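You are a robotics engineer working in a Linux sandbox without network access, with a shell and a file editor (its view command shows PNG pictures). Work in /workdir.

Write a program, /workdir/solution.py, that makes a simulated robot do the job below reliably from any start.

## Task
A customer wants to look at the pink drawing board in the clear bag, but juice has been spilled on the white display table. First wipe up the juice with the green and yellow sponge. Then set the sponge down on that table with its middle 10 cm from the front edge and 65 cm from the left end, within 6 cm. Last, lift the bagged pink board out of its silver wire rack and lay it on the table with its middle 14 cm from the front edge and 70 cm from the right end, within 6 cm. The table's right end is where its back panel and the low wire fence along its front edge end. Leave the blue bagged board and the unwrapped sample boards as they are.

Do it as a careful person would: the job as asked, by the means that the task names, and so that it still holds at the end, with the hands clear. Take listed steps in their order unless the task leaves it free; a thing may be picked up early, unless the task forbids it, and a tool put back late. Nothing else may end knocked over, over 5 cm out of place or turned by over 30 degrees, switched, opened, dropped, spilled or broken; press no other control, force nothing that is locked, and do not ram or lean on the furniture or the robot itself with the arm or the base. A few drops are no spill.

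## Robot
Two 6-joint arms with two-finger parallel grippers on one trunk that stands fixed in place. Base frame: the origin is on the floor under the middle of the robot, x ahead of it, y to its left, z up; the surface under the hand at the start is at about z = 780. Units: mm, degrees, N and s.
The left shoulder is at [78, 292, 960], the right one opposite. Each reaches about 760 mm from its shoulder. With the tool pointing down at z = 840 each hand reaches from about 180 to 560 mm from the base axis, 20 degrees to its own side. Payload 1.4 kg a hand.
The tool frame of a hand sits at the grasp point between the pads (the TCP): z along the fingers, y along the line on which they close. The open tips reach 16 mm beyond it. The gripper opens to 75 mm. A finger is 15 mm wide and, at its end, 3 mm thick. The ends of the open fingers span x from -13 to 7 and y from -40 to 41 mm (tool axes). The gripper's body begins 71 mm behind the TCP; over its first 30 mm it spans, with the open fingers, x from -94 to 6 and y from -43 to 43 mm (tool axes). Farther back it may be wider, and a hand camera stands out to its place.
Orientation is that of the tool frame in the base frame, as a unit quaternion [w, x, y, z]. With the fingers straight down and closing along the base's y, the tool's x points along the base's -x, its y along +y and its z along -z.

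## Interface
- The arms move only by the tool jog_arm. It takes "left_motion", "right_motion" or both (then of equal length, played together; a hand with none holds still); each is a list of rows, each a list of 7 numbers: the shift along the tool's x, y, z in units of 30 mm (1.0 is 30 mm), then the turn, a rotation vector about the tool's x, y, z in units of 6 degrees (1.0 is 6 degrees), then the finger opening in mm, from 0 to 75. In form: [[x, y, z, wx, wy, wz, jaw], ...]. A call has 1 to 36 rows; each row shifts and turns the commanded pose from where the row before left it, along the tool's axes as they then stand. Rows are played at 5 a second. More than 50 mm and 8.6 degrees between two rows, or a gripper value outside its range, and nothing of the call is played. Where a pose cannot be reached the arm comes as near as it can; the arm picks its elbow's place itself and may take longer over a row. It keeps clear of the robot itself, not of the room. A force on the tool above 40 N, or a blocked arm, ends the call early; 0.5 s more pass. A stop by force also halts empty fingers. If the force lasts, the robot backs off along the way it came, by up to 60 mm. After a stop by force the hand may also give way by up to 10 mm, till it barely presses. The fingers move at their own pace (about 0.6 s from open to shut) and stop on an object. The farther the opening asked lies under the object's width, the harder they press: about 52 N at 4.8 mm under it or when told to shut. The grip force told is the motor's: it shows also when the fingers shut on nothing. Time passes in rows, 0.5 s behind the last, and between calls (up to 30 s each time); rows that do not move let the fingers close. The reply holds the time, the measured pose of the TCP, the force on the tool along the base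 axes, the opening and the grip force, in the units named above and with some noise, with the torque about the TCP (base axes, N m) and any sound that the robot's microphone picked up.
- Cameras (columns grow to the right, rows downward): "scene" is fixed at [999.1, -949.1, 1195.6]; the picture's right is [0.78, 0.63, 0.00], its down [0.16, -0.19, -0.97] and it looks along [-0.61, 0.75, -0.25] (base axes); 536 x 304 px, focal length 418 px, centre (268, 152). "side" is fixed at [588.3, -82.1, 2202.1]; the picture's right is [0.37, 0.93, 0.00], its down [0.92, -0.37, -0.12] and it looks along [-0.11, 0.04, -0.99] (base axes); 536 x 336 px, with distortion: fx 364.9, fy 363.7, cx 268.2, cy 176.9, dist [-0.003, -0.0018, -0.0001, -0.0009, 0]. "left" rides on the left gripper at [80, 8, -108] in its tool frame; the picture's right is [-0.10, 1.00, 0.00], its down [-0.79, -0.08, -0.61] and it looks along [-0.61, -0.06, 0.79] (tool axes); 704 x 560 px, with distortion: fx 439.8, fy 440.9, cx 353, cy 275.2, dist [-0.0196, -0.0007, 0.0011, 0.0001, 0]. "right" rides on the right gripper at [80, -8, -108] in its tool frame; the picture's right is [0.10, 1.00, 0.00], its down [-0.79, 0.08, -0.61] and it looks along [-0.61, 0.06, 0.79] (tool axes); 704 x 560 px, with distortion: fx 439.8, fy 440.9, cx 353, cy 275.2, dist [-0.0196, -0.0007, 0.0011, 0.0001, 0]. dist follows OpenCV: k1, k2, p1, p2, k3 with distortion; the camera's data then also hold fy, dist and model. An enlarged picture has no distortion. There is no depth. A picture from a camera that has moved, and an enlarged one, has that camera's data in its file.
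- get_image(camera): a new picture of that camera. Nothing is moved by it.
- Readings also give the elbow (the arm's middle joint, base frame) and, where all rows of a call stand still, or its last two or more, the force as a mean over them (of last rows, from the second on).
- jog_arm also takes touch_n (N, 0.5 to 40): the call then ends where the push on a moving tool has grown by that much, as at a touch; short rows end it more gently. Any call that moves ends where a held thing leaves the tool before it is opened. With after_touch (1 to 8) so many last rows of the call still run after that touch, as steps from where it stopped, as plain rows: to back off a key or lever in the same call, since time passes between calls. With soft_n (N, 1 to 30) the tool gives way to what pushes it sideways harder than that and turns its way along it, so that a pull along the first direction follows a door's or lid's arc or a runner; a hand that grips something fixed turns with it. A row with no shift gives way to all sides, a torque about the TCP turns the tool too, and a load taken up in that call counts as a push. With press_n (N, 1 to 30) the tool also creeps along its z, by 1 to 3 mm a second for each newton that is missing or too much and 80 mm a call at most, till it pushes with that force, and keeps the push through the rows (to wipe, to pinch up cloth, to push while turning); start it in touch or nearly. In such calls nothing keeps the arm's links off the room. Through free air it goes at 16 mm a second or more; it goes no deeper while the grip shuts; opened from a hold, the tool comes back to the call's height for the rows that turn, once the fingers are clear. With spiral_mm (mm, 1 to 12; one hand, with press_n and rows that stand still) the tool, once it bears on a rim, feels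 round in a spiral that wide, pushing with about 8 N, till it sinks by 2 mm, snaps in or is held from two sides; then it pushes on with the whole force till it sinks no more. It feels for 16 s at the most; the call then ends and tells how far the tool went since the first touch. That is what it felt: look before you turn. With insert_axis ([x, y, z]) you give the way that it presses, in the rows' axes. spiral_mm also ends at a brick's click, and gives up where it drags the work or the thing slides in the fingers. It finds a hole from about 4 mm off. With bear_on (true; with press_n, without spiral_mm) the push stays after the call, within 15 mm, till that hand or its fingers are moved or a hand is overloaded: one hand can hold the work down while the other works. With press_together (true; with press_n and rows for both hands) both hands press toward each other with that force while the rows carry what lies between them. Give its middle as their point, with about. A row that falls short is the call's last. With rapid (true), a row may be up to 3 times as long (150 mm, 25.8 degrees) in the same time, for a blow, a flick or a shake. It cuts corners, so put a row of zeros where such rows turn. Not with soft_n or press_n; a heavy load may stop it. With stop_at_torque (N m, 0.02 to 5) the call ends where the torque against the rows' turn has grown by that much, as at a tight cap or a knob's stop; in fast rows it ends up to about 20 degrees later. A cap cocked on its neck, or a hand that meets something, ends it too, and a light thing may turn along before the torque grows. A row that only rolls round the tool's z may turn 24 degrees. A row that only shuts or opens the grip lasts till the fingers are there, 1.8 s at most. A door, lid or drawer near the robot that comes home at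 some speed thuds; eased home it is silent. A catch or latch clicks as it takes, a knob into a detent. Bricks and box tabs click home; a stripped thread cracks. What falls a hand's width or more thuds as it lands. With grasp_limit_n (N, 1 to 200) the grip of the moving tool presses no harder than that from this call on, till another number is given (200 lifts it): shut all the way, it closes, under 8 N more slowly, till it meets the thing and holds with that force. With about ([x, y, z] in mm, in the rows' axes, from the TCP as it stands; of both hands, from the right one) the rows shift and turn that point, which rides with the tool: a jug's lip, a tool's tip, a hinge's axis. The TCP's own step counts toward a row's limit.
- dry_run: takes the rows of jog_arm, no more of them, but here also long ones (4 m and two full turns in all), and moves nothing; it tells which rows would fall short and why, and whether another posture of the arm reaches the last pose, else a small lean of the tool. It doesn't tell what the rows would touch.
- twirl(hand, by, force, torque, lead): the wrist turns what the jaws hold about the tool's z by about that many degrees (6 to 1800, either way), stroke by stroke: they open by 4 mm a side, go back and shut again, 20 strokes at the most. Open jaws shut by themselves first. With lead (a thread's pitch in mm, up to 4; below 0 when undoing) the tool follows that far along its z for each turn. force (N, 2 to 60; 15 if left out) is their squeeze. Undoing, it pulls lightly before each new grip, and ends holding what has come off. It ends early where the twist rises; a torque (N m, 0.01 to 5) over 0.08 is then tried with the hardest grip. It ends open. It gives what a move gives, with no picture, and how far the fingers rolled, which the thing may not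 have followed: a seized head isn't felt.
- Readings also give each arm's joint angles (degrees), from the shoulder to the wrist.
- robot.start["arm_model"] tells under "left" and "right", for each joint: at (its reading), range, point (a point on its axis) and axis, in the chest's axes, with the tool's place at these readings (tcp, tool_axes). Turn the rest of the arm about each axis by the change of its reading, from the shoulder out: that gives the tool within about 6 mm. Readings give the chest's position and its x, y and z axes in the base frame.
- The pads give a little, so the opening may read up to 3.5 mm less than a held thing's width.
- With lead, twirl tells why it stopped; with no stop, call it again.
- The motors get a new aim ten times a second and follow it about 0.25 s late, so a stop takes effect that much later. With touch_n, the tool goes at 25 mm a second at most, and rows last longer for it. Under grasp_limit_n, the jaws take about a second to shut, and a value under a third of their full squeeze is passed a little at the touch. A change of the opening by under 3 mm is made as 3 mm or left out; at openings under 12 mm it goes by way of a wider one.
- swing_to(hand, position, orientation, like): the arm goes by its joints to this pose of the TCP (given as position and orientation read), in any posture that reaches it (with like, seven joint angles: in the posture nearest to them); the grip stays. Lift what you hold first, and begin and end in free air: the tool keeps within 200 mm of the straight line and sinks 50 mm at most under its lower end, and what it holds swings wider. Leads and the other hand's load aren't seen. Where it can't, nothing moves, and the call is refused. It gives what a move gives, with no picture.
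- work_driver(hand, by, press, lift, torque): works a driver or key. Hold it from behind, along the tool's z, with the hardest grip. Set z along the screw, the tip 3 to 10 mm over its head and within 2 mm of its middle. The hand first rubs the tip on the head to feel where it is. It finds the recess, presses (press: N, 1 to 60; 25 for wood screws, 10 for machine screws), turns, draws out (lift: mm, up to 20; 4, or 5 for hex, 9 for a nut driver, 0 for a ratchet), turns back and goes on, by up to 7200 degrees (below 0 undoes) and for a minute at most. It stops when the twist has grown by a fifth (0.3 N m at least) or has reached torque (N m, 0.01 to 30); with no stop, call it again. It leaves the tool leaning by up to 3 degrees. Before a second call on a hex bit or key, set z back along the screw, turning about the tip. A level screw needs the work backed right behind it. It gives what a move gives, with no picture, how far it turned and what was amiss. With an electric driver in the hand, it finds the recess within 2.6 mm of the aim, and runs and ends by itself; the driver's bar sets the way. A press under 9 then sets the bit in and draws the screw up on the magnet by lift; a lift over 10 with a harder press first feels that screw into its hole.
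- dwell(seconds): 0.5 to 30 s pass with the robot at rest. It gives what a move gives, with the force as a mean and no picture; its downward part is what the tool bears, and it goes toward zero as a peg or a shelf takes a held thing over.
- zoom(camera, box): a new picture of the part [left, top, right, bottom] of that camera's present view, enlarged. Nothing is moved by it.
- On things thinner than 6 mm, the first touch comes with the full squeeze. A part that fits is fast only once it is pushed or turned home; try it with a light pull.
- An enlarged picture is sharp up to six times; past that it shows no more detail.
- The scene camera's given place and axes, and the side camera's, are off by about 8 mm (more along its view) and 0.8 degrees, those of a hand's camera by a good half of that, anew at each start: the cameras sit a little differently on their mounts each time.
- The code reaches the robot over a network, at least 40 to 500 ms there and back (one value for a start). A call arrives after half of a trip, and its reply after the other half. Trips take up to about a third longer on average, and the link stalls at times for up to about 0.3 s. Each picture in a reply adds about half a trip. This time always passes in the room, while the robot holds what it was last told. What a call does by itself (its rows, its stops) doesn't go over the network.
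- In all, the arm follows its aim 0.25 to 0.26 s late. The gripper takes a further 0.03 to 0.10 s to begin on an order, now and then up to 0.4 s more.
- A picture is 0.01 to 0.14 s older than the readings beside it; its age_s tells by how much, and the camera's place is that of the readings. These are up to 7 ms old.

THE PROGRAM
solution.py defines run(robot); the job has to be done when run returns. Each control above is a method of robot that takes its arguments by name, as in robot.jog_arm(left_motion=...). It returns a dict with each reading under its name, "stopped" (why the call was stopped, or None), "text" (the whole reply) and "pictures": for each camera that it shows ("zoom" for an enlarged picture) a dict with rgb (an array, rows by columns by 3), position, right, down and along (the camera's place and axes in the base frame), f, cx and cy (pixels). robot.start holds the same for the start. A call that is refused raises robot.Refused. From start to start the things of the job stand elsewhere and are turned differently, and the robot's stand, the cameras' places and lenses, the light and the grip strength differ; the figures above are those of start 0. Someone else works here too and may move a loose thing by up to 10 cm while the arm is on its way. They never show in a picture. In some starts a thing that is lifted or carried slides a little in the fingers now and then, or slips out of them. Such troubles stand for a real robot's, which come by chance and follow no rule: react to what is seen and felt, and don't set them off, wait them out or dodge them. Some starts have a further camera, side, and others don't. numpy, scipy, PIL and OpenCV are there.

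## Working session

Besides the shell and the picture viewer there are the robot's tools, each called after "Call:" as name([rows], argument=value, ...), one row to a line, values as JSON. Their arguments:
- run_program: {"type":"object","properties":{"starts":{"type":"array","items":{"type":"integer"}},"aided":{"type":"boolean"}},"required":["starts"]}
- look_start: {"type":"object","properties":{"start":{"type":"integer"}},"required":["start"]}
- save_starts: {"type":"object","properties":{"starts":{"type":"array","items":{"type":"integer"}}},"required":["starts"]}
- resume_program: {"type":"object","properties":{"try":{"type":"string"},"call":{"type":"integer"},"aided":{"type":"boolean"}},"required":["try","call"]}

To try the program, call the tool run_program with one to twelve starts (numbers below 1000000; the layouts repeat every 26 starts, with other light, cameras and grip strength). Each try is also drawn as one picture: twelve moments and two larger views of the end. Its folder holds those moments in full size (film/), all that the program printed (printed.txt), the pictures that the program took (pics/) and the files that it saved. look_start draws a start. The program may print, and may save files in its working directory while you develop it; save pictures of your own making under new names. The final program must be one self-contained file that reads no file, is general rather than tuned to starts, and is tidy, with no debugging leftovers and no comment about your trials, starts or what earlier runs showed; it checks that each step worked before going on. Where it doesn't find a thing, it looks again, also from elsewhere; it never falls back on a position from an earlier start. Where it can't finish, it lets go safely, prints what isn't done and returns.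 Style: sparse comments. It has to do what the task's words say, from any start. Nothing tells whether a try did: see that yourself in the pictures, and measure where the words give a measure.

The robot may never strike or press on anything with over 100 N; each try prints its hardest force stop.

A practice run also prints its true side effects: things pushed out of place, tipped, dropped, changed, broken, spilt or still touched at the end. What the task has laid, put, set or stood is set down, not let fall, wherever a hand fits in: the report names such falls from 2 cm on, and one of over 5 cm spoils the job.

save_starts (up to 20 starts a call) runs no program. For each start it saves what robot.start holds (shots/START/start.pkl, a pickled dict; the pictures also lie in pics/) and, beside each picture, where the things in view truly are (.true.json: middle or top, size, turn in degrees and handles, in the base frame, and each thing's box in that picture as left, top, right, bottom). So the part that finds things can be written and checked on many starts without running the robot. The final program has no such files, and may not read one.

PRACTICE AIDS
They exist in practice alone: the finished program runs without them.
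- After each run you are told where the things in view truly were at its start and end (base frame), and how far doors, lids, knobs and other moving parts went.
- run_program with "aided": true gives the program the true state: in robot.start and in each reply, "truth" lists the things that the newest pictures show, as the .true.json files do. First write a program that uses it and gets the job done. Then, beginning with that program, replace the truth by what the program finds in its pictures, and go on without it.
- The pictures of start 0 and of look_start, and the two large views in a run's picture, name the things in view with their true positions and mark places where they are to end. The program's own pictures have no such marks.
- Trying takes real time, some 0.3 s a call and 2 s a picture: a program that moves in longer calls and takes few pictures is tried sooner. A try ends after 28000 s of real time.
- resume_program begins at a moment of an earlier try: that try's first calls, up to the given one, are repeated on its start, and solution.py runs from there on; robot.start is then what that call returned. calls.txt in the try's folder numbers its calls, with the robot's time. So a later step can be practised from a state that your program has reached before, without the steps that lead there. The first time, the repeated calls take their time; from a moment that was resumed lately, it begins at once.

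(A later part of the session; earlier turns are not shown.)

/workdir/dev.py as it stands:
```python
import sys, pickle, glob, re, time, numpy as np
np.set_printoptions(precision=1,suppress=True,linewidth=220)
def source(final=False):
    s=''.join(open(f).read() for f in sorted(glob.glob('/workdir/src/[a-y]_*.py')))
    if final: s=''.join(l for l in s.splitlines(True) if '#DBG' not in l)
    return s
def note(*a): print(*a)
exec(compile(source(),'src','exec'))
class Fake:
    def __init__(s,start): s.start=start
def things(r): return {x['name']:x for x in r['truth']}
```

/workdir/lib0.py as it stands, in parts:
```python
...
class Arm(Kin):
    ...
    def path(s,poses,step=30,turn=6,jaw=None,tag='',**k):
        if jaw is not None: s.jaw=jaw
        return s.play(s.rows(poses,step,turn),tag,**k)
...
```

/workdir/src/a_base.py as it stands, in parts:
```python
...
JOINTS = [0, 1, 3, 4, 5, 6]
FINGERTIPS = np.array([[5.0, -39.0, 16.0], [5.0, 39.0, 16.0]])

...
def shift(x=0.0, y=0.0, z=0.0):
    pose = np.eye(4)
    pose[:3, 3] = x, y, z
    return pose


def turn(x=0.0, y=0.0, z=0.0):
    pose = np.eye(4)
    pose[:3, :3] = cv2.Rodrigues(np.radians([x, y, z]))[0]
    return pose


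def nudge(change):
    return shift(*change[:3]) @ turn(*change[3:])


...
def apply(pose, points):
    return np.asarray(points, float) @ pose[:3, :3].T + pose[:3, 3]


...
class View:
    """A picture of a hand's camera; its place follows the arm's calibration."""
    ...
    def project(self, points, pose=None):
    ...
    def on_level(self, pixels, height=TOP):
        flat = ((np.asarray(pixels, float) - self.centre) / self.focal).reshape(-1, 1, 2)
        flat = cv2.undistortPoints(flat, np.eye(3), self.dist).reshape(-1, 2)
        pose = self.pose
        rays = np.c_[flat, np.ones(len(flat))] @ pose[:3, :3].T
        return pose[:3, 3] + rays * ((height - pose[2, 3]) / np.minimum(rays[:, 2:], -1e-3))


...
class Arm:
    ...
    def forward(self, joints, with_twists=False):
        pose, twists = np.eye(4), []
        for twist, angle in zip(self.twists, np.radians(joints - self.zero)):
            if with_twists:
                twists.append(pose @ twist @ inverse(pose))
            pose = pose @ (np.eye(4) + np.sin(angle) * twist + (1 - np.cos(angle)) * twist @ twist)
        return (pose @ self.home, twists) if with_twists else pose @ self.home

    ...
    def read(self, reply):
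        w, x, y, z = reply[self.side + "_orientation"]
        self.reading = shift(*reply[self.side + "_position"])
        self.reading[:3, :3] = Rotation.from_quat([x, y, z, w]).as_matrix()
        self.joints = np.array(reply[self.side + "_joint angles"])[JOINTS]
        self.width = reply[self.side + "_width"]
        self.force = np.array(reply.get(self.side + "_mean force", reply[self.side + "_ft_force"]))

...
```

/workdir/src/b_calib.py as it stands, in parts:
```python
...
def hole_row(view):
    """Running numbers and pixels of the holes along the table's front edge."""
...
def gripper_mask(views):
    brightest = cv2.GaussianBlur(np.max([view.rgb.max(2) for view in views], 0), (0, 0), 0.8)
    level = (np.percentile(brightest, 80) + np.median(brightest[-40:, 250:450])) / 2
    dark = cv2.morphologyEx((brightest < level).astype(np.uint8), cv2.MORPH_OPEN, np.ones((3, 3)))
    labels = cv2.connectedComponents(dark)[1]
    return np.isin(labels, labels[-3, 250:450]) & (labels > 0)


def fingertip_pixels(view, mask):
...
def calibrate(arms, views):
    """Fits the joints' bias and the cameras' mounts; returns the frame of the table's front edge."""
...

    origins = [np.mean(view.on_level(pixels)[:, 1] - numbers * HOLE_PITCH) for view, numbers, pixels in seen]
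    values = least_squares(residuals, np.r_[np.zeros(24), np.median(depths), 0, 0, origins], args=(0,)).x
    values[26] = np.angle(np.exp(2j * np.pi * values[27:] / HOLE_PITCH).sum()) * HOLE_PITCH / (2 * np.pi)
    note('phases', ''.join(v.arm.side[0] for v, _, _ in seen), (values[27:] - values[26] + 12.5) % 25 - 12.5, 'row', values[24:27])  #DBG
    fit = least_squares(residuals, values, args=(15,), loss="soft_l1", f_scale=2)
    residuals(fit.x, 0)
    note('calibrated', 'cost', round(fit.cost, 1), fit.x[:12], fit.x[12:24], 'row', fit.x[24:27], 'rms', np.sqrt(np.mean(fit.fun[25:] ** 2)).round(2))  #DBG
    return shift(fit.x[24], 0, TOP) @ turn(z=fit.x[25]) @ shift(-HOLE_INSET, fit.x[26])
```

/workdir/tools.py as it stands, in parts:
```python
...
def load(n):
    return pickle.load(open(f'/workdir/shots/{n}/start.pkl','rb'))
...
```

View /workdir/view/a.png

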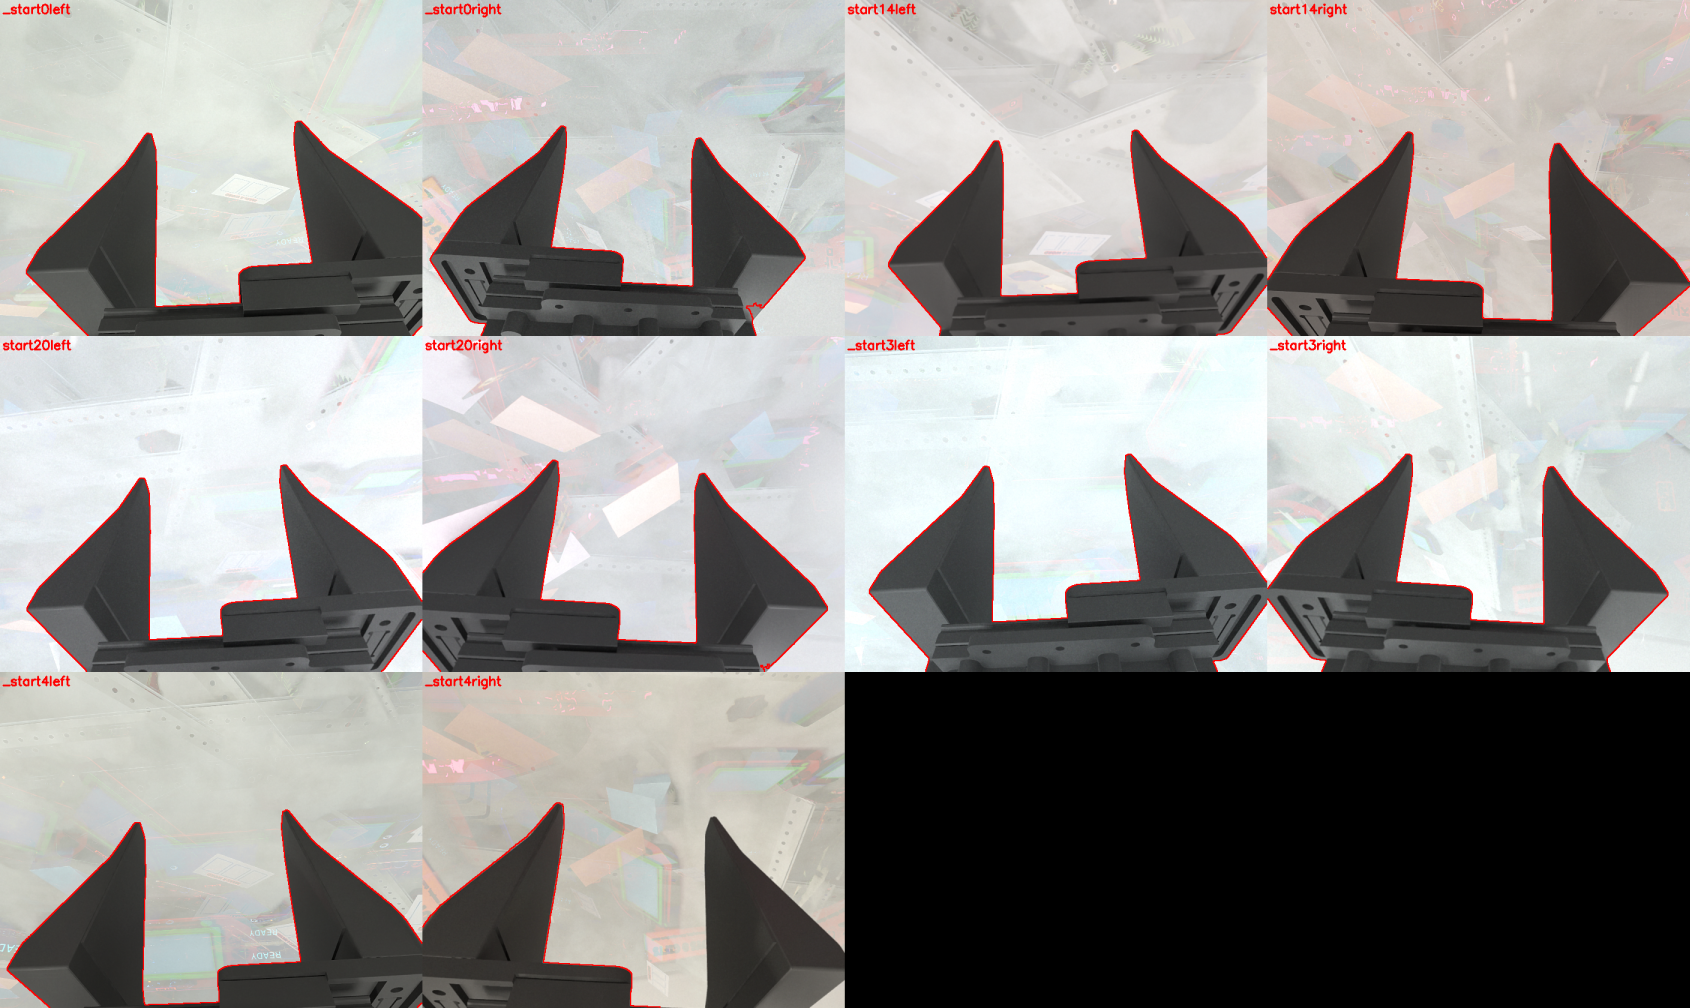

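```bash
cd /workdir; python - <<'E'
import re
s=open('src/b_calib.py').read()
s=s.replace('''    level = (np.percentile(brightest, 80) + np.median(brightest[-40:, 250:450])) / 2
''','''    level = (np.percentile(brightest, 80) + np.percentile(brightest, 10)) / 2
''').replace("labels[-3, 250:450])","labels[-3])")
s=s.replace('''    return shift(fit.x[24]''','''    note('   per view', [(v.arm.side[0], len(n), float(np.abs(v.project(apply(shift(fit.x[24], 0, TOP) @ turn(z=fit.x[25]), np.outer(o + n * HOLE_PITCH, [0, 1, 0]))) - p).max().round(1))) for (v, n, p), o in zip(seen, fit.x[27:])], (fit.x[27:] - fit.x[26] + 12.5) % 25 - 12.5, 'tips', fit.fun[-8:] * 2)  #DBG
    return shift(fit.x[24]''')
open('src/b_calib.py','w').write(s)
E
cat > /tmp/t.py <<'E'
import sys; sys.path.insert(0,'/workdir')
from dev import *
for run in sorted(glob.glob('runs/007*')):
    try: L=pickle.load(open(run+'/log.pkl','rb'))
    except Exception as e: continue
    if L[-1][0]!='start': continue
    st=L[-1][2]; tab=np.array(things(st)['display table front']['top'])
    for sel in (range(22),):
        arms={s:Arm(Fake(st),s) for s in('left','right')}
        V=[]
        for i in sel:
            tag,cam,r,last=L[i]; arms[cam].read(last); V.append(View(arms[cam],r['pictures'][cam]))
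        t=time.time(); T=calibrate(list(arms.values()),V); print(run,'front err',T[0,3]-(tab[0]-140),'phase',(T[1,3]-tab[1])%25,'t',time.time()-t)
        print([ (i,np.round(V[i].on_level(hole_row(V[i])[1])[:,0].mean()-tab[0]+140).item()) for i in range(22) if hole_row(V[i])])
    print()
E
python /tmp/t.py
```

```text
phases lllllllllllrrrrrrrr [ 1.6  2.1  2.8 -1.   0.7  1.   1.4  2.6  2.5  0.6  2.3 -0.9 -0.8 -0.8 -1.1 -3.  -5.4 -2.9 -3.3] row [421.8   0.1   8.5]
calibrated cost 81.4 [ 1.2  0.1 -0.1  0.4  3.9 -2.5 -5.7  2.5  5.4 -0.4  0.  -0.1] [ -0.5   1.3  -1.   -0.1  -1.6   0.4   3.2   5.1 -12.4   0.2  -0.2  -0.2] row [420.8  -0.    8.7] rms 0.46
   per view [('l', 24, 0.7), ('l', 28, 0.7), ('l', 24, 0.6), ('l', 23, 1.2), ('l', 22, 1.0), ('l', 13, 0.9), ('l', 25, 0.6), ('l', 24, 0.7), ('l', 22, 0.7), ('l', 20, 0.9), ('l', 22, 0.9), ('r', 20, 1.1), ('r', 30, 0.9), ('r', 21, 0.7), ('r', 12, 0.6), ('r', 17, 0.6), ('r', 8, 0.6), ('r', 25, 1.1), ('r', 8, 1.2)] [ 0.5  0.4  1.2 -1.9 -0.3 -0.3  0.5  1.   1.3 -0.1  0.6  0.1  0.1 -0.4 -0.3 -1.1 -2.8 -0.5  0. ] tips [ 1.1 -0.8 -4.4 -1.3  4.5 -2.2 -5.5 -2.5]
runs/007_start0 front err -3.182963450920738 phase 8.68917434391966 t 2.1591756343841553
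[(0, 26.0), (1, 26.0), (2, 26.0), (3, 26.0), (4, 26.0), (5, 26.0), (6, 26.0), (7, 26.0), (8, 26.0), (9, 25.0), (10, 27.0), (11, 25.0), (12, 25.0), (13, 26.0), (14, 25.0), (15, 26.0), (16, 26.0), (17, 26.0), (21, 26.0)]

phases lllllllllllrrrrrr [-1.   1.2  2.3 -1.7 -0.7 -2.3  1.   1.9  1.5 -0.7  2.2 -0.1  0.6 -1.2 -3.4 -4.2  7.9] row [447.1  -2.2  10.7]
calibrated cost 222.0 [ 1.1  1.  -0.5  3.4 -0.6  3.1 -3.6  0.6 -7.3 -0.1 -0.2 -0.6] [-1.4 -0.6  2.   4.2  1.  -3.5 -2.4 -0.9  2.   0.1  0.1  0.3] row [451.3  -1.2  18.1] rms 1.55
   per view [('l', 28, 1.2), ('l', 20, 0.5), ('l', 20, 0.7), ('l', 23, 1.2), ('l', 21, 1.1), ('l', 10, 0.7), ('l', 21, 1.3), ('l', 12, 1.5), ('l', 25, 1.3), ('l', 22, 1.3), ('l', 19, 0.9), ('r', 14, 0.6), ('r', 12, 20.9), ('r', 12, 0.5), ('r', 12, 20.2), ('r', 16, 8.6), ('r', 14, 2.2)] [-1.3  0.1  1.  -2.2 -0.6 -2.4  0.5  1.4  1.  -0.5  0.8  0.1  0.8  0.2 -0.8 -1.8  1.1] tips [ 0.2 -3.5 -6.7 -1.5  4.6 -1.5 -3.9 -0.8]
runs/007_start14 front err -22.34428765885707 phase 18.667122911785327 t 1.898176670074463
[(0, 11.0), (1, 18.0), (2, 19.0), (3, 15.0), (4, 9.0), (5, 9.0), (6, 7.0), (7, 12.0), (8, 11.0), (9, 6.0), (10, 21.0), (11, 7.0), (12, 5.0), (13, 8.0), (14, 4.0), (15, 9.0), (16, -0.0), (17, 4.0), (18, -0.0), (21, -118.0)]

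phases lllllllllllrrrrrrr [-1.2  0.9  2.7 -1.2 -0.9 -2.   1.5  0.4  1.1 -0.7  1.5  0.9  0.5  2.2  0.  -0.5 -5.7 -1. ] row [472.9  -1.4  -3.4]
calibrated cost 86.5 [ 1.8  0.7 -1.  -1.   1.2 -0.6  0.   0.1 -3.8 -0.1  0.2 -0.1] [-1.7  1.1  0.3  0.7 -0.7  2.5  0.4  4.  -3.3  0.1  0.4  0.3] row [471.4  -1.5  -4. ] rms 0.52
   per view [('l', 24, 1.5), ('l', 24, 0.8), ('l', 22, 1.2), ('l', 21, 1.2), ('l', 22, 0.8), ('l', 17, 2.8), ('l', 21, 0.6), ('l', 18, 1.0), ('l', 21, 0.9), ('l', 23, 2.1), ('l', 17, 1.2), ('r', 15, 0.3), ('r', 24, 0.5), ('r', 16, 0.8), ('r', 10, 0.4), ('r', 17, 0.4), ('r', 9, 0.5), ('r', 26, 1.3)] [-1.2  0.1  1.5 -1.6 -0.6 -1.5  0.9  0.5  0.8 -0.4  0.4  0.3  0.7  0.5  0.1 -0.6 -1.3  0.1] tips [ 0.2 -1.8 -7.1  0.9 10.8  0.2 -5.7 -2.6]
runs/007_start20 front err -2.6471861645709964 phase 21.76983414734542 t 1.6943063735961914
[(0, 33.0), (1, 45.0), (2, 46.0), (3, 38.0), (4, 29.0), (5, 31.0), (6, 27.0), (7, 37.0), (8, 33.0), (9, 28.0), (10, 45.0), (11, 28.0), (12, 27.0), (13, 29.0), (14, 27.0), (15, 29.0), (16, 23.0), (17, 26.0)]

phases lllllllllllrrrrr [ 0.7  1.5  2.1 -0.7 -1.2 -2.7  1.4  0.2  1.2 -0.7  2.2 -2.2 -1.6  1.  -0.3 -0.9] row [428.3   0.2   3.2]
calibrated cost 73.1 [ 0.8  1.  -0.8 -0.8  1.6  4.1  0.6  6.5 -4.4 -0.4  0.3 -0.3] [ 0.2  0.5 -0.3 -0.9  1.4 -2.   1.   5.4 -3.2 -0.7 -0.5 -0.4] row [425.7  -0.1   1.8] rms 0.51
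   per view [('l', 21, 0.9), ('l', 25, 0.7), ('l', 26, 1.5), ('l', 18, 1.6), ('l', 16, 0.9), ('l', 11, 1.0), ('l', 12, 0.8), ('l', 13, 0.8), ('l', 19, 1.0), ('l', 19, 0.7), ('l', 18, 1.1), ('r', 16, 0.6), ('r', 25, 0.5), ('r', 14, 0.6), ('r', 13, 0.6), ('r', 14, 0.5)] [ 0.2  0.2  0.7 -1.3 -1.1 -2.4  0.7  0.2  0.7 -0.5  0.6 -0.4 -0.3  0.7  0.2 -0. ] tips [ 1.1 -0.8 -8.4  0.8  3.8  0.1 -3.6  0.1]
runs/007_start3 front err 1.656581633558062 phase 1.847961388990086 t 1.8586146831512451
[(0, 31.0), (1, 32.0), (2, 32.0), (3, 32.0), (4, 31.0), (5, 31.0), (6, 31.0), (7, 31.0), (8, 31.0), (9, 31.0), (10, 33.0), (11, 31.0), (12, 31.0), (13, 31.0), (14, 31.0), (15, 31.0)]

phases lllllllllllrrrrrr [-0.7  0.9  2.4 -1.2  0.2  0.9  1.2  2.1  1.7  0.5  1.4 -1.8 -1.1 -0.8  0.1 -1.7 -5.1] row [420.5   0.8   8.7]
calibrated cost 59.9 [-0.4  0.3  0.   1.3  0.7  0.8  0.4 -3.5  3.9  0.4  0.1 -0.2] [ 1.1  0.9 -0.8 -0.2  1.5 -1.5 -1.  -3.1  7.9 -0.3 -0.  -0.1] row [419.5   0.6   8.4] rms 0.4
   per view [('l', 25, 1.2), ('l', 26, 0.8), ('l', 24, 1.0), ('l', 21, 1.2), ('l', 21, 0.9), ('l', 13, 0.8), ('l', 20, 0.8), ('l', 29, 0.7), ('l', 20, 0.9), ('l', 23, 0.6), ('l', 23, 0.8), ('r', 17, 0.7), ('r', 28, 0.5), ('r', 16, 0.6), ('r', 19, 1.7), ('r', 17, 0.8), ('r', 9, 0.7)] [-1.2 -0.   1.3 -1.8 -0.4  0.   0.5  0.9  0.9 -0.   0.3  0.  -0.5 -0.1  0.   0.2 -0.4] tips [ 1.5 -3.4 -4.7 -2.3  3.8 -1.  -3.6 -1.8]
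runs/007_start4 front err -4.608097567621257 phase 8.13010796482132 t 1.7364146709442139
[(0, 21.0), (1, 17.0), (2, 16.0), (3, 20.0), (4, 22.0), (5, 23.0), (6, 25.0), (7, 18.0), (8, 21.0), (9, 24.0), (10, 17.0), (11, 22.0), (12, 23.0), (13, 23.0), (14, 24.0), (15, 23.0), (21, 25.0)]
```

```bash
cd /workdir; python - <<'E'
s=open('src/a_base.py').read()
s=s.replace("[[5.0, -39.0, 16.0], [5.0, 39.0, 16.0]]","[[4.5, -40.2, 16.0], [4.5, 40.2, 16.0]]")
open('src/a_base.py','w').write(s)
E
cat > /tmp/m.py <<'E'
import sys; sys.path.insert(0,'/workdir')
from dev import *
D=[]
for run in sorted(glob.glob('runs/007*')):
    try: L=pickle.load(open(run+'/log.pkl','rb'))
    except Exception as e: continue
    if L[-1][0]!='start': continue
    st=L[-1][2]; tab=np.array(things(st)['display table front']['top'])
    arms={s:Arm(Fake(st),s) for s in('left','right')}
    V=[]; prev={s:arms[s].joints for s in arms}
    for i in range(22):
        tag,cam,r,last=L[i]; arms[cam].read(last); v=View(arms[cam],r['pictures'][cam]); v.dir=np.sign(np.round((v.joints-prev[cam])/4)); prev[cam]=v.joints; v.row=hole_row(v); V.append(v)
        pose,tw=v.arm.forward(v.joints,True)
        # gravity torque proxies
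        pts=[]
        T=np.eye(4); 
        m=st['arm_model'][cam]; P=np.array(m['point'])[JOINTS]+st['chest position']
        Ps=[]
        for k,(twist,a) in enumerate(zip(v.arm.twists,np.radians(v.joints-v.arm.zero))):
            Ps.append(apply(T,P[k])); T=T@(np.eye(4)+np.sin(a)*twist+(1-np.cos(a))*twist@twist)
        masses=[(1,1.2,(Ps[1]+Ps[2])/2),(2,1.0,(Ps[2]+Ps[3])/2),(3,.45,(Ps[3]+Ps[4])/2),(4,.4,(Ps[4]+Ps[5])/2),(5,.7,apply(pose,[-5,0,-110]))]
        v.tau=np.array([sum(-9.81*mm*(tw[j][2]@np.r_[p,1])/1000 for k,mm,p in masses if k>=j) for j in range(6)])
    for s in arms:
        own=[v for v in V if v.arm.side==s]; tips=fingertip_pixels(own[0],gripper_mask(own))
        rows=[v for v in own if v.row and abs(v.on_level(v.row[1])[:,0].mean()-tab[0]+110)<70]
        if run.endswith('14') and s=='right': continue
        D.append((run[-7:]+s[0],arms[s],rows,tips,tab))
print(np.array([v.tau for v in D[0][2]]))
def fit(d,terms,show=False):
    name,arm,rows,tips,tab=d; n=len(rows)
    def res(x):
        arm.mount=x[6:12]; e=[x[:12]/[1,1,1,2.5,2.5,2.5,4,4,4,.5,.5,.5]]; ex=x[14:]
        for v in rows:
            arm.bias=x[:6].copy(); k=0
            if 'flex' in terms: arm.bias+=ex[0:6]*v.tau
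            if 'dir' in terms: arm.bias+=ex[6:12]*v.dir
            if 'sign' in terms: arm.bias+=ex[12:18]*np.tanh(v.tau/0.05)
            if 'sin' in terms: arm.bias+=ex[18:24]*np.radians(v.joints-v.arm.zero)
            num,px=v.row; y=np.mean(v.on_level(px)[:,1]-num*25)
            if not hasattr(v,'k') or free: y0=y
            else: y0=x[13]+25*v.k
            v.y=y
            e.append((v.project(np.c_[np.full(len(num),x[12]),y0+25*num,np.full(len(num),780)])-px).ravel()/(.25*np.sqrt(len(num))))
        e.append((rows[0].project(FINGERTIPS,arm.eye@nudge(arm.mount))-tips).ravel()/2); e.append(ex/1.0)
        return np.concatenate(e)
    x=np.r_[np.zeros(12),tab[0]-110,0,np.zeros(24)]
    global free
    if not hasattr(rows[0],'k'):
        free=True; x=least_squares(res,x).x; res(x); ys=np.array([v.y for v in rows]); x[13]=np.angle(np.exp(2j*np.pi*ys/25).sum())*25/2/np.pi
        for v in rows: v.k=np.round((v.y-x[13])/25)
        arm.x0=x
    free=False
    f=least_squares(res,arm.x0); x=f.x
    print(name,terms,'cost %.1f'%f.cost,'row %.1f phase %.1f'%(x[12]-tab[0]+140,(x[13]-tab[1]+5)%25-5),x[:12],*[np.round(x[14+6*i:20+6*i],2).tolist() for i,t in enumerate(['flex','dir','sign','sin']) if t in terms])
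for terms in ([],['flex'],['dir'],['sign'],['sin']):
    for d in D: fit(d,terms)
    print()
E
time python /tmp/m.py
```

```text
[[ 0.   3.6  5.   0.4  0.  -0. ]
 [ 0.   5.6  5.   0.4  0.  -0. ]
 [ 0.   6.7  5.2  0.3 -0.2  0.1]
 [ 0.   7.7  5.  -0.1 -0.1  0. ]
 [ 0.   7.7  5.  -0.1  0.1 -0. ]
 [ 0.   8.5  5.   0.1  0.3 -0. ]
 [ 0.   5.3  5.1  0.4 -0.2  0.1]
 [ 0.   5.1  5.1  0.5  0.2 -0.1]
 [ 0.   1.5  5.6  0.6  0.  -0. ]
 [ 0.   4.9  5.   0.2  0.  -0. ]
 [ 0.   5.3  5.3  0.4 -0.   0. ]]
_start0l [] cost 123.2 row 25.9 phase 9.3 [ 1.2  0.1  0.   0.3  3.9 -2.9 -5.4  3.   5.  -0.3  0.1 -0.5]
_start0r [] cost 42.9 row 26.4 phase 6.6 [ -0.3   1.3  -0.2  -0.8  -1.2   0.2   2.4   5.6 -14.7   0.1  -0.2   0.2]
start14l [] cost 191.7 row 12.1 phase 1.0 [-0.2  0.6  0.1  3.  -0.7  2.6 -3.6  2.9 -7.3  0.2  0.  -1. ]
start20l [] cost 135.0 row 33.9 phase 6.5 [ 0.3  0.7 -0.7 -1.2  1.2 -0.9 -0.2  1.3 -4.4 -0.1  0.4 -0.3]
start20r [] cost 26.6 row 17.6 phase 7.8 [ 0.2  1.   0.6  0.5 -0.5  2.7  1.4  4.8 -4.   0.2  0.2  0.3]
_start3l [] cost 131.9 row 31.0 phase 2.4 [ 0.6  0.6 -0.4 -0.9  1.5  3.4  0.4  7.8 -3.4 -0.3  0.5 -0.8]
_start3r [] cost 9.1 row 27.3 phase 4.2 [ 0.6  0.7 -0.4 -1.   1.3 -1.6  1.   6.1 -4.5 -0.7 -0.5 -0.5]
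_start4l [] cost 117.7 row 20.9 phase 4.4 [ 0.2  0.5  0.   1.2  0.7  0.6  0.5 -3.1  2.5  0.4  0.2 -0.4]
_start4r [] cost 12.1 row 27.7 phase 2.8 [ 0.3  0.8 -0.4 -0.5  1.5 -1.7 -1.  -2.7  6.9 -0.3 -0.1  0. ]

_start0l ['flex'] cost 110.6 row 26.1 phase 9.0 [ 1.3 -0.8  0.7 -0.2  4.  -2.7 -5.4  3.4  5.  -0.   0.  -0.4] [-0.0, 0.06, -0.04, 0.39, 1.01, -0.81]
_start0r ['flex'] cost 22.2 row 26.9 phase 3.4 [ -0.8  -0.   -0.   -0.4  -1.4  -0.1   2.8   5.6 -11.8   0.6  -0.3  -0. ] [0.0, 0.08, -0.01, -0.02, 1.44, 0.06]
start14l ['flex'] cost 144.6 row 12.4 phase 0.3 [-0.1 -1.   0.3  2.2 -0.7  3.1 -4.1  4.3 -7.   0.8 -0.1 -0.7] [0.0, 0.13, 0.11, 0.49, 1.56, -1.29]
start20l ['flex'] cost 102.2 row 34.4 phase 6.1 [ 0.5 -0.5 -0.2 -2.   1.3 -0.7 -0.1  2.5 -4.4  0.5  0.3 -0.3] [-0.0, 0.09, 0.04, 0.35, 1.75, -1.03]
start20r ['flex'] cost 11.9 row 18.0 phase 8.4 [-0.3  1.2 -0.5  1.4 -1.   2.5  1.8  4.8 -0.8  0.6  0.2  0.1] [-0.0, -0.01, -0.02, -0.14, 1.21, 0.05]
_start3l ['flex'] cost 100.8 row 31.2 phase 2.1 [ 0.7 -0.2 -0.8 -1.3  1.6  3.7  0.2  9.2 -3.4  0.2  0.5 -0.7] [-0.0, 0.07, 0.15, 0.03, 1.05, -0.18]
_start3r ['flex'] cost 5.6 row 29.3 phase 1.1 [ 0.4  0.1 -0.6 -0.9  1.5 -1.9  0.7  6.7 -3.9 -0.4 -0.4 -0.3] [0.0, 0.04, 0.1, -0.19, 0.45, -0.42]
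_start4l ['flex'] cost 96.4 row 21.3 phase 4.0 [ 0.3 -0.5  0.8  0.6  0.8  0.8  0.6 -2.7  2.6  0.9  0.1 -0.4] [-0.0, 0.07, -0.05, 0.46, 1.39, -1.35]
_start4r ['flex'] cost 8.5 row 28.6 phase 0.6 [ 0.3 -0.  -0.2 -0.7  1.6 -1.8 -1.2 -2.3  7.2 -0.1 -0.1  0.1] [0.0, 0.05, 0.07, -0.03, 0.49, 0.54]

_start0l ['dir'] cost 23.1 row 27.0 phase 9.5 [ 1.2  0.1 -0.1  0.3  4.  -2.5 -5.7  3.6  5.6 -0.2  0.  -0.2] [-0.12, 0.02, -0.0, -0.03, -0.1, 0.01]
_start0r ['dir'] cost 17.4 row 25.8 phase 6.4 [ -0.2   0.9  -0.3  -0.4  -1.2   0.6   2.7   4.9 -12.3   0.2  -0.1  -0.1] [-0.1, -0.02, -0.05, -0.0, -0.08, 0.06]
start14l ['dir'] cost 42.8 row 13.6 phase 1.2 [-0.2  0.5 -0.3  3.2 -0.7  2.9 -4.   3.  -5.2  0.4 -0.1 -0.7] [-0.16, 0.07, 0.07, 0.03, -0.11, -0.06]
start20l ['dir'] cost 28.9 row 35.0 phase 6.7 [ 0.3  0.4 -0.7 -1.2  1.3 -0.5 -0.6  1.4 -2.8  0.1  0.2  0. ] [-0.11, 0.07, 0.01, -0.04, -0.11, -0.01]
start20r ['dir'] cost 11.6 row 16.6 phase 11.1 [ 0.3  1.4 -0.8  1.4 -0.9  3.1  2.   4.3 -0.2  0.4  0.2 -0. ] [-0.07, -0.17, 0.04, 0.03, -0.08, 0.01]
_start3l ['dir'] cost 34.5 row 32.0 phase 2.2 [ 0.8  0.3 -0.4 -0.9  1.8  4.3 -0.1  8.4 -1.8 -0.   0.3 -0.3] [-0.12, 0.1, 0.05, -0.02, -0.06, -0.02]
_start3r ['dir'] cost 4.4 row 30.3 phase 1.2 [ 0.5  0.5 -0.7 -0.6  1.6 -1.9  0.4  6.4 -2.7 -0.4 -0.3 -0.3] [-0.12, 0.06, -0.03, -0.09, -0.02, -0.03]
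_start4l ['dir'] cost 19.2 row 22.2 phase 4.9 [ 0.2  0.5 -0.1  1.3  0.7  0.8  0.2 -2.8  3.8  0.6  0.2 -0.2] [-0.12, 0.0, 0.02, -0.01, -0.11, 0.02]
_start4r ['dir'] cost 7.4 row 27.3 phase 2.1 [ 0.2  0.4 -0.1 -0.5  1.5 -1.6 -0.7 -2.6  7.6 -0.2 -0.2 -0.1] [0.12, -0.13, -0.12, 0.02, -0.16, -0.0]

_start0l ['sign'] cost 116.9 row 25.5 phase 9.3 [ 1.1  0.1 -0.   0.4  3.9 -2.8 -5.4  2.6  5.  -0.5  0.1 -0.4] [-0.0, 0.06, -0.01, 0.01, -0.07, -0.05]
_start0r ['sign'] cost 36.7 row 25.8 phase 5.7 [ -0.4   1.   -0.2  -0.1  -1.3   0.2   2.6   5.5 -13.8   0.3  -0.3   0.1] [-0.0, 0.04, -0.17, -0.44, 0.07, -0.11]
start14l ['sign'] cost 178.0 row 11.5 phase 1.1 [-0.3  0.4  0.   3.1 -0.8  2.6 -3.7  3.1 -7.7  0.   0.  -0.9] [-0.0, 0.37, 0.05, -0.04, -0.13, -0.18]
start20l ['sign'] cost 127.6 row 33.5 phase 6.6 [ 0.3  0.4 -0.3 -1.2  1.2 -0.9 -0.3  1.7 -4.9 -0.2  0.4 -0.3] [0.0, 0.39, -0.35, -0.05, -0.06, -0.08]
start20r ['sign'] cost 16.9 row 15.2 phase 9.0 [-0.1  1.3 -0.2  1.  -1.1  2.6  1.9  5.2 -2.6  0.6  0.1  0.1] [0.0, -0.03, -0.24, 0.29, 0.23, 0.0]
_start3l ['sign'] cost 114.1 row 30.4 phase 2.5 [ 0.6  0.4 -0.2 -0.9  1.5  3.5  0.3  8.6 -4.2 -0.3  0.5 -0.7] [-0.0, 0.38, -0.19, -0.07, -0.08, 0.06]
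_start3r ['sign'] cost 8.5 row 28.7 phase 4.0 [ 0.6  0.4 -0.1 -1.   1.5 -1.6  0.7  5.6 -4.3 -0.9 -0.4 -0.4] [0.0, 0.36, -0.13, -0.1, -0.1, -0.01]
_start4l ['sign'] cost 111.7 row 20.9 phase 4.3 [ 0.1  0.2  0.   1.2  0.7  0.6  0.5 -3.4  2.6  0.4  0.2 -0.4] [0.0, 0.25, 0.02, 0.02, -0.01, -0.1]
_start4r ['sign'] cost 8.7 row 28.3 phase 2.5 [ 0.4  0.3 -0.1 -0.3  1.6 -1.6 -1.2 -2.8  6.9 -0.3 -0.1  0. ] [0.0, 0.34, -0.11, -0.38, -0.01, 0.1]

_start0l ['sin'] cost 109.8 row 27.1 phase 9.2 [ 1.1  0.2 -0.2  0.3  3.9 -2.7 -5.5  2.8  5.5 -0.3  0.1 -0.4] [-0.12, -0.27, -0.33, -0.43, -0.72, -0.02]
_start0r ['sin'] cost 14.9 row 27.4 phase 7.3 [ 0.1  0.9 -0.9  0.1 -1.1  0.7  2.8  4.8 -8.8  0.4 -0.1 -0.2] [-0.3, 0.06, -0.07, -0.41, -0.9, 0.02]
start14l ['sin'] cost 128.0 row 12.6 phase 0.2 [-0.3  0.5 -0.8  3.6 -0.9  3.2 -4.4  1.7 -4.2  0.4 -0.2 -0.3] [-0.01, 0.08, -0.52, -1.41, -1.53, 0.02]
start20l ['sin'] cost 93.3 row 35.8 phase 6.3 [ 0.4  0.7 -1.3 -0.9  1.1 -0.5 -0.7  0.9 -1.9  0.1  0.3  0. ] [-0.16, -0.09, -0.39, -0.9, -1.61, -0.09]
start20r ['sin'] cost 9.8 row 19.3 phase 7.9 [ 0.2  0.9 -0.4  1.4 -0.5  2.8  1.3  4.1  0.9  0.4  0.4  0.1] [-0.18, 0.08, 0.04, -0.11, -0.87, -0.01]
_start3l ['sin'] cost 98.0 row 31.9 phase 2.2 [ 0.5  0.4 -0.8 -0.7  1.4  3.9 -0.4  7.4 -1.1 -0.   0.4 -0.3] [-0.1, 0.1, -0.27, -0.79, -1.08, -0.15]
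_start3r ['sin'] cost 5.8 row 26.9 phase 1.8 [ 0.6  0.6 -0.4 -0.6  1.6 -1.5  0.7  6.4 -2.5 -0.5 -0.4 -0.3] [0.29, 0.53, 0.27, -0.24, -0.19, -0.01]
_start4l ['sin'] cost 89.6 row 22.4 phase 4.3 [ 0.2  0.6 -0.3  1.3  0.7  0.7  0.4 -3.6  3.6  0.5  0.2 -0.3] [-0.12, -0.26, -0.29, -0.45, -1.35, 0.02]
_start4r ['sin'] cost 8.3 row 27.6 phase 1.8 [ 0.5  0.3 -0.1 -0.4  1.7 -1.5 -1.1 -2.5  8.3 -0.1 -0.1  0. ] [0.08, 0.27, -0.08, -0.47, -0.22, -0.02]

real	0m21.295s
user	0m27.852s
sys	0m0.407s
```

```bash
cd /workdir; cat >> /tmp/m.py <<'E'
E
sed -i 's/^for terms in .*/for terms in ([\x27dir\x27,\x27flex\x27],):/' /tmp/m.py
sed -i 's/^    print(name,terms/    C=np.linalg.inv(f.jac.T@f.jac); print("   sd",np.sqrt(np.diag(C))[:14]); res(x); arm.bias=x[:6]; sponge(d)\n    print(name,terms/' /tmp/m.py
sed -i 's/^def fit(d/def sponge(d):\n    name,arm,rows,tips,tab=d; out=[]\n    for v in rows:\n        c=TR[name[:-1]]["sponge"]["centre"]; X,Y=np.meshgrid(np.arange(-90,91.),np.arange(-90,91.)); uv=v.project(np.stack([X+c[0],Y+c[1],X*0+809],-1)).astype("f4"); im=cv2.remap(v.rgb,uv[...,0],uv[...,1],1).astype(float); m=(im[...,1]>1.25*im[...,0])\&(im[...,1]>1.2*im[...,2])\&(im[...,1]<150)\n        if m.sum()>5000: out.append((X[m].mean().round(1).item(),Y[m].mean().round(1).item()))\n    print("   sponge",out)\ndef fit(d/' /tmp/m.py
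sed -i 's/^D=\[\]/D=[]; TR={}/; s/^    arms={s:Arm/    TR[run[-7:]]=things(st); print(run,{k:v for k,v in things(st)["display table front"].items() if "box" not in k})\n    arms={s:Arm/' /tmp/m.py
python /tmp/m.py | grep -v '^ \[\|^\[\['
```

```text
runs/007_start0 {'name': 'display table front', 'top': [535.0, 400.0, 780.0], 'size': [1120.0, 250.0], 'yaw': -90.0}
runs/007_start14 {'name': 'display table front', 'top': [585.0, 350.0, 780.0], 'size': [1120.0, 250.0], 'yaw': -90.0}
runs/007_start20 {'name': 'display table front', 'top': [585.0, 450.0, 780.0], 'size': [1120.0, 250.0], 'yaw': -90.0}
runs/007_start3 {'name': 'display table front', 'top': [535.0, 450.0, 780.0], 'size': [1120.0, 250.0], 'yaw': -90.0}
runs/007_start4 {'name': 'display table front', 'top': [535.0, 350.0, 780.0], 'size': [1120.0, 250.0], 'yaw': -90.0}
   sd [0.1 0.2 0.7 0.2 0.1 0.4 0.7 0.5 0.7 0.1 0.2 0.3 0.3 0.3]
   sponge [(-16.9, 3.0), (-13.1, 1.8), (-13.4, 1.3), (-8.5, -2.9), (-10.5, -1.9), (-24.0, 1.6)]
_start0l ['dir', 'flex'] cost 17.4 row 27.0 phase 9.5 [ 1.2 -0.1  1.3  0.   4.  -2.4 -5.7  3.5  5.6 -0.1 -0.  -0.1] [0.0, 0.01, -0.22, 0.31, 0.27, 0.41] [-0.13, 0.04, 0.06, 0.01, -0.08, 0.0]
   sd [0.4 0.5 0.6 0.3 0.2 0.5 0.8 0.6 1.2 0.1 0.2 0.3 1.  1.7]
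   sponge [(26.7, 30.1), (20.4, 31.8), (18.6, 36.3), (19.3, 36.7), (24.5, 42.8)]
_start0r ['dir', 'flex'] cost 11.2 row 27.6 phase 3.8 [ -0.2  -0.2  -0.7  -0.5  -0.9   0.4   2.6   5.  -10.4   0.5  -0.2  -0. ] [-0.0, 0.07, 0.19, 0.11, 0.57, 0.52] [-0.12, -0.05, -0.03, 0.02, -0.07, 0.05]
   sd [0.1 0.3 0.6 0.2 0.1 0.4 0.8 0.5 0.8 0.1 0.2 0.3 0.2 0.3]
   sponge [(-21.8, -4.2), (-18.1, -12.3), (-18.9, -1.0), (-20.3, -3.3), (-25.0, -1.8), (-21.2, -3.6)]
start14l ['dir', 'flex'] cost 39.0 row 13.4 phase 1.2 [-0.3  0.2  0.5  3.  -0.8  3.  -4.2  3.1 -5.5  0.4 -0.1 -0.5] [-0.0, 0.03, -0.1, 0.21, 0.09, 0.61] [-0.16, 0.05, 0.09, 0.06, -0.11, -0.06]
   sd [0.1 0.2 0.7 0.2 0.1 0.4 0.8 0.5 0.8 0.1 0.2 0.3 0.3 0.3]
   sponge [(4.8, 0.6), (5.3, 2.0), (4.3, 4.9), (6.6, 0.8), (2.6, 1.7)]
start20l ['dir', 'flex'] cost 26.5 row 35.0 phase 6.8 [ 0.3  0.3 -0.4 -1.4  1.2 -0.5 -0.6  1.9 -3.4  0.2  0.3  0. ] [0.0, 0.02, -0.02, 0.02, 0.39, 0.21] [-0.11, 0.03, 0.01, -0.02, -0.11, -0.0]
   sd [0.4 0.6 0.6 0.4 0.2 0.5 0.8 0.6 1.2 0.1 0.2 0.3 1.6 2.4]
   sponge [(-2.9, 18.1)]
start20r ['dir', 'flex'] cost 8.0 row 19.2 phase 7.7 [-0.   0.7 -0.8  1.4 -0.7  2.7  1.8  4.6  0.9  0.6  0.2  0.1] [-0.0, 0.02, 0.1, -0.13, 0.66, -0.08] [-0.09, -0.13, 0.01, 0.03, -0.05, -0.03]
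   sd [0.1 0.3 0.7 0.2 0.1 0.4 0.8 0.5 0.8 0.1 0.2 0.3 0.2 0.3]
   sponge [(4.8, -1.5), (4.2, -3.6), (6.1, -3.4), (3.9, -2.6), (5.5, -1.0)]
_start3l ['dir', 'flex'] cost 28.4 row 31.9 phase 2.3 [ 0.8  0.4 -0.6 -1.   1.7  4.2 -0.3  9.  -2.7  0.   0.4 -0.3] [0.0, 0.01, 0.04, -0.15, 0.11, 0.86] [-0.11, 0.05, 0.04, -0.02, -0.07, 0.02]
   sd [0.6 0.8 0.9 0.7 0.4 0.6 1.  0.9 1.5 0.3 0.3 0.4 2.  3.4]
   sponge [(-8.8, -11.4), (-7.5, -17.2), (-6.9, -22.5)]
_start3r ['dir', 'flex'] cost 3.9 row 30.9 phase 0.4 [ 0.4  0.3 -0.2 -0.4  1.7 -1.9  0.2  6.5 -2.2 -0.4 -0.3 -0.2] [0.0, 0.04, -0.13, 0.14, -0.01, -0.06] [-0.16, 0.11, 0.04, -0.16, -0.04, -0.04]
   sd [0.1 0.2 0.5 0.2 0.1 0.4 0.8 0.4 0.7 0.1 0.2 0.3 0.3 0.3]
   sponge [(-14.1, 0.3), (-13.0, -0.4), (-12.5, -1.6), (-12.1, -3.6), (-10.8, 4.2), (-11.6, -0.3), (-17.6, 3.3), (-13.2, 1.3)]
_start4l ['dir', 'flex'] cost 15.1 row 22.4 phase 4.7 [ 0.3  0.2  0.7  1.   0.8  0.9  0.3 -2.7  3.8  0.7  0.1 -0.2] [-0.0, 0.01, -0.12, 0.22, 0.65, 0.09] [-0.12, 0.01, 0.04, 0.01, -0.09, 0.03]
   sd [0.3 0.6 0.7 0.4 0.3 0.5 0.8 0.7 1.2 0.2 0.2 0.3 1.  1.8]
   sponge [(6.7, 7.2), (7.6, 10.2)]
_start4r ['dir', 'flex'] cost 6.4 row 28.1 phase 1.2 [ 0.4  0.1 -0.5 -0.7  1.6 -1.7 -0.8 -2.4  7.5 -0.1 -0.1 -0.1] [-0.0, 0.02, 0.12, 0.07, 0.43, 0.67] [-0.07, -0.11, -0.12, 0.01, 0.06, 0.01]
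```

```bash
cd /workdir; sed -i 's/^for terms in .*/for terms in ([\x27dir\x27],):/' /tmp/m.py
python /tmp/m.py | grep -v '^ \[\|^\[\[\|^runs\|   sd'
```

```text
   sponge [(-2.7, 5.5), (-2.3, 6.2), (-2.3, 3.4), (1.9, -1.6), (0.4, 2.1), (-4.0, 6.0)]
_start0l ['dir'] cost 23.1 row 27.0 phase 9.5 [ 1.2  0.1 -0.1  0.3  4.  -2.5 -5.7  3.6  5.6 -0.2  0.  -0.2] [-0.12, 0.02, -0.0, -0.03, -0.1, 0.01]
   sponge [(1.3, -4.5), (-6.6, -0.3), (-5.5, -1.5), (-11.6, 4.2), (-5.0, -4.3)]
_start0r ['dir'] cost 17.4 row 25.8 phase 6.4 [ -0.2   0.9  -0.3  -0.4  -1.2   0.6   2.7   4.9 -12.3   0.2  -0.1  -0.1] [-0.1, -0.02, -0.05, -0.0, -0.08, 0.06]
   sponge [(-16.7, -4.3), (-14.5, -11.9), (-14.9, -2.3), (-16.2, -2.7), (-17.3, -1.9), (-16.9, -4.9)]
start14l ['dir'] cost 42.8 row 13.6 phase 1.2 [-0.2  0.5 -0.3  3.2 -0.7  2.9 -4.   3.  -5.2  0.4 -0.1 -0.7] [-0.16, 0.07, 0.07, 0.03, -0.11, -0.06]
   sponge [(5.9, 0.6), (6.0, 2.5), (5.0, 5.2), (7.2, 0.7), (4.3, 2.0)]
start20l ['dir'] cost 28.9 row 35.0 phase 6.7 [ 0.3  0.4 -0.7 -1.2  1.3 -0.5 -0.6  1.4 -2.8  0.1  0.2  0. ] [-0.11, 0.07, 0.01, -0.04, -0.11, -0.01]
   sponge [(-14.3, 3.8)]
start20r ['dir'] cost 11.6 row 16.6 phase 11.1 [ 0.3  1.4 -0.8  1.4 -0.9  3.1  2.   4.3 -0.2  0.4  0.2 -0. ] [-0.07, -0.17, 0.04, 0.03, -0.08, 0.01]
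   sponge [(2.4, -1.9), (2.5, -3.7), (4.3, -3.7), (2.3, -3.0), (2.5, -1.5)]
_start3l ['dir'] cost 34.5 row 32.0 phase 2.2 [ 0.8  0.3 -0.4 -0.9  1.8  4.3 -0.1  8.4 -1.8 -0.   0.3 -0.3] [-0.12, 0.1, 0.05, -0.02, -0.06, -0.02]
   sponge [(-2.1, -1.4), (-1.4, -4.6), (-0.4, -6.5)]
_start3r ['dir'] cost 4.4 row 30.3 phase 1.2 [ 0.5  0.5 -0.7 -0.6  1.6 -1.9  0.4  6.4 -2.7 -0.4 -0.3 -0.3] [-0.12, 0.06, -0.03, -0.09, -0.02, -0.03]
   sponge [(-7.0, -0.5), (-7.5, -0.9), (-7.1, -2.0), (-6.7, -1.9), (-6.1, 1.4), (-6.3, 1.0), (-7.4, 2.1), (-6.9, -0.3)]
_start4l ['dir'] cost 19.2 row 22.2 phase 4.9 [ 0.2  0.5 -0.1  1.3  0.7  0.8  0.2 -2.8  3.8  0.6  0.2 -0.2] [-0.12, 0.0, 0.02, -0.01, -0.11, 0.02]
   sponge [(-2.5, -6.4), (-2.1, -6.7)]
_start4r ['dir'] cost 7.4 row 27.3 phase 2.1 [ 0.2  0.4 -0.1 -0.5  1.5 -1.6 -0.7 -2.6  7.6 -0.2 -0.2 -0.1] [0.12, -0.13, -0.12, 0.02, -0.16, -0.0]
```

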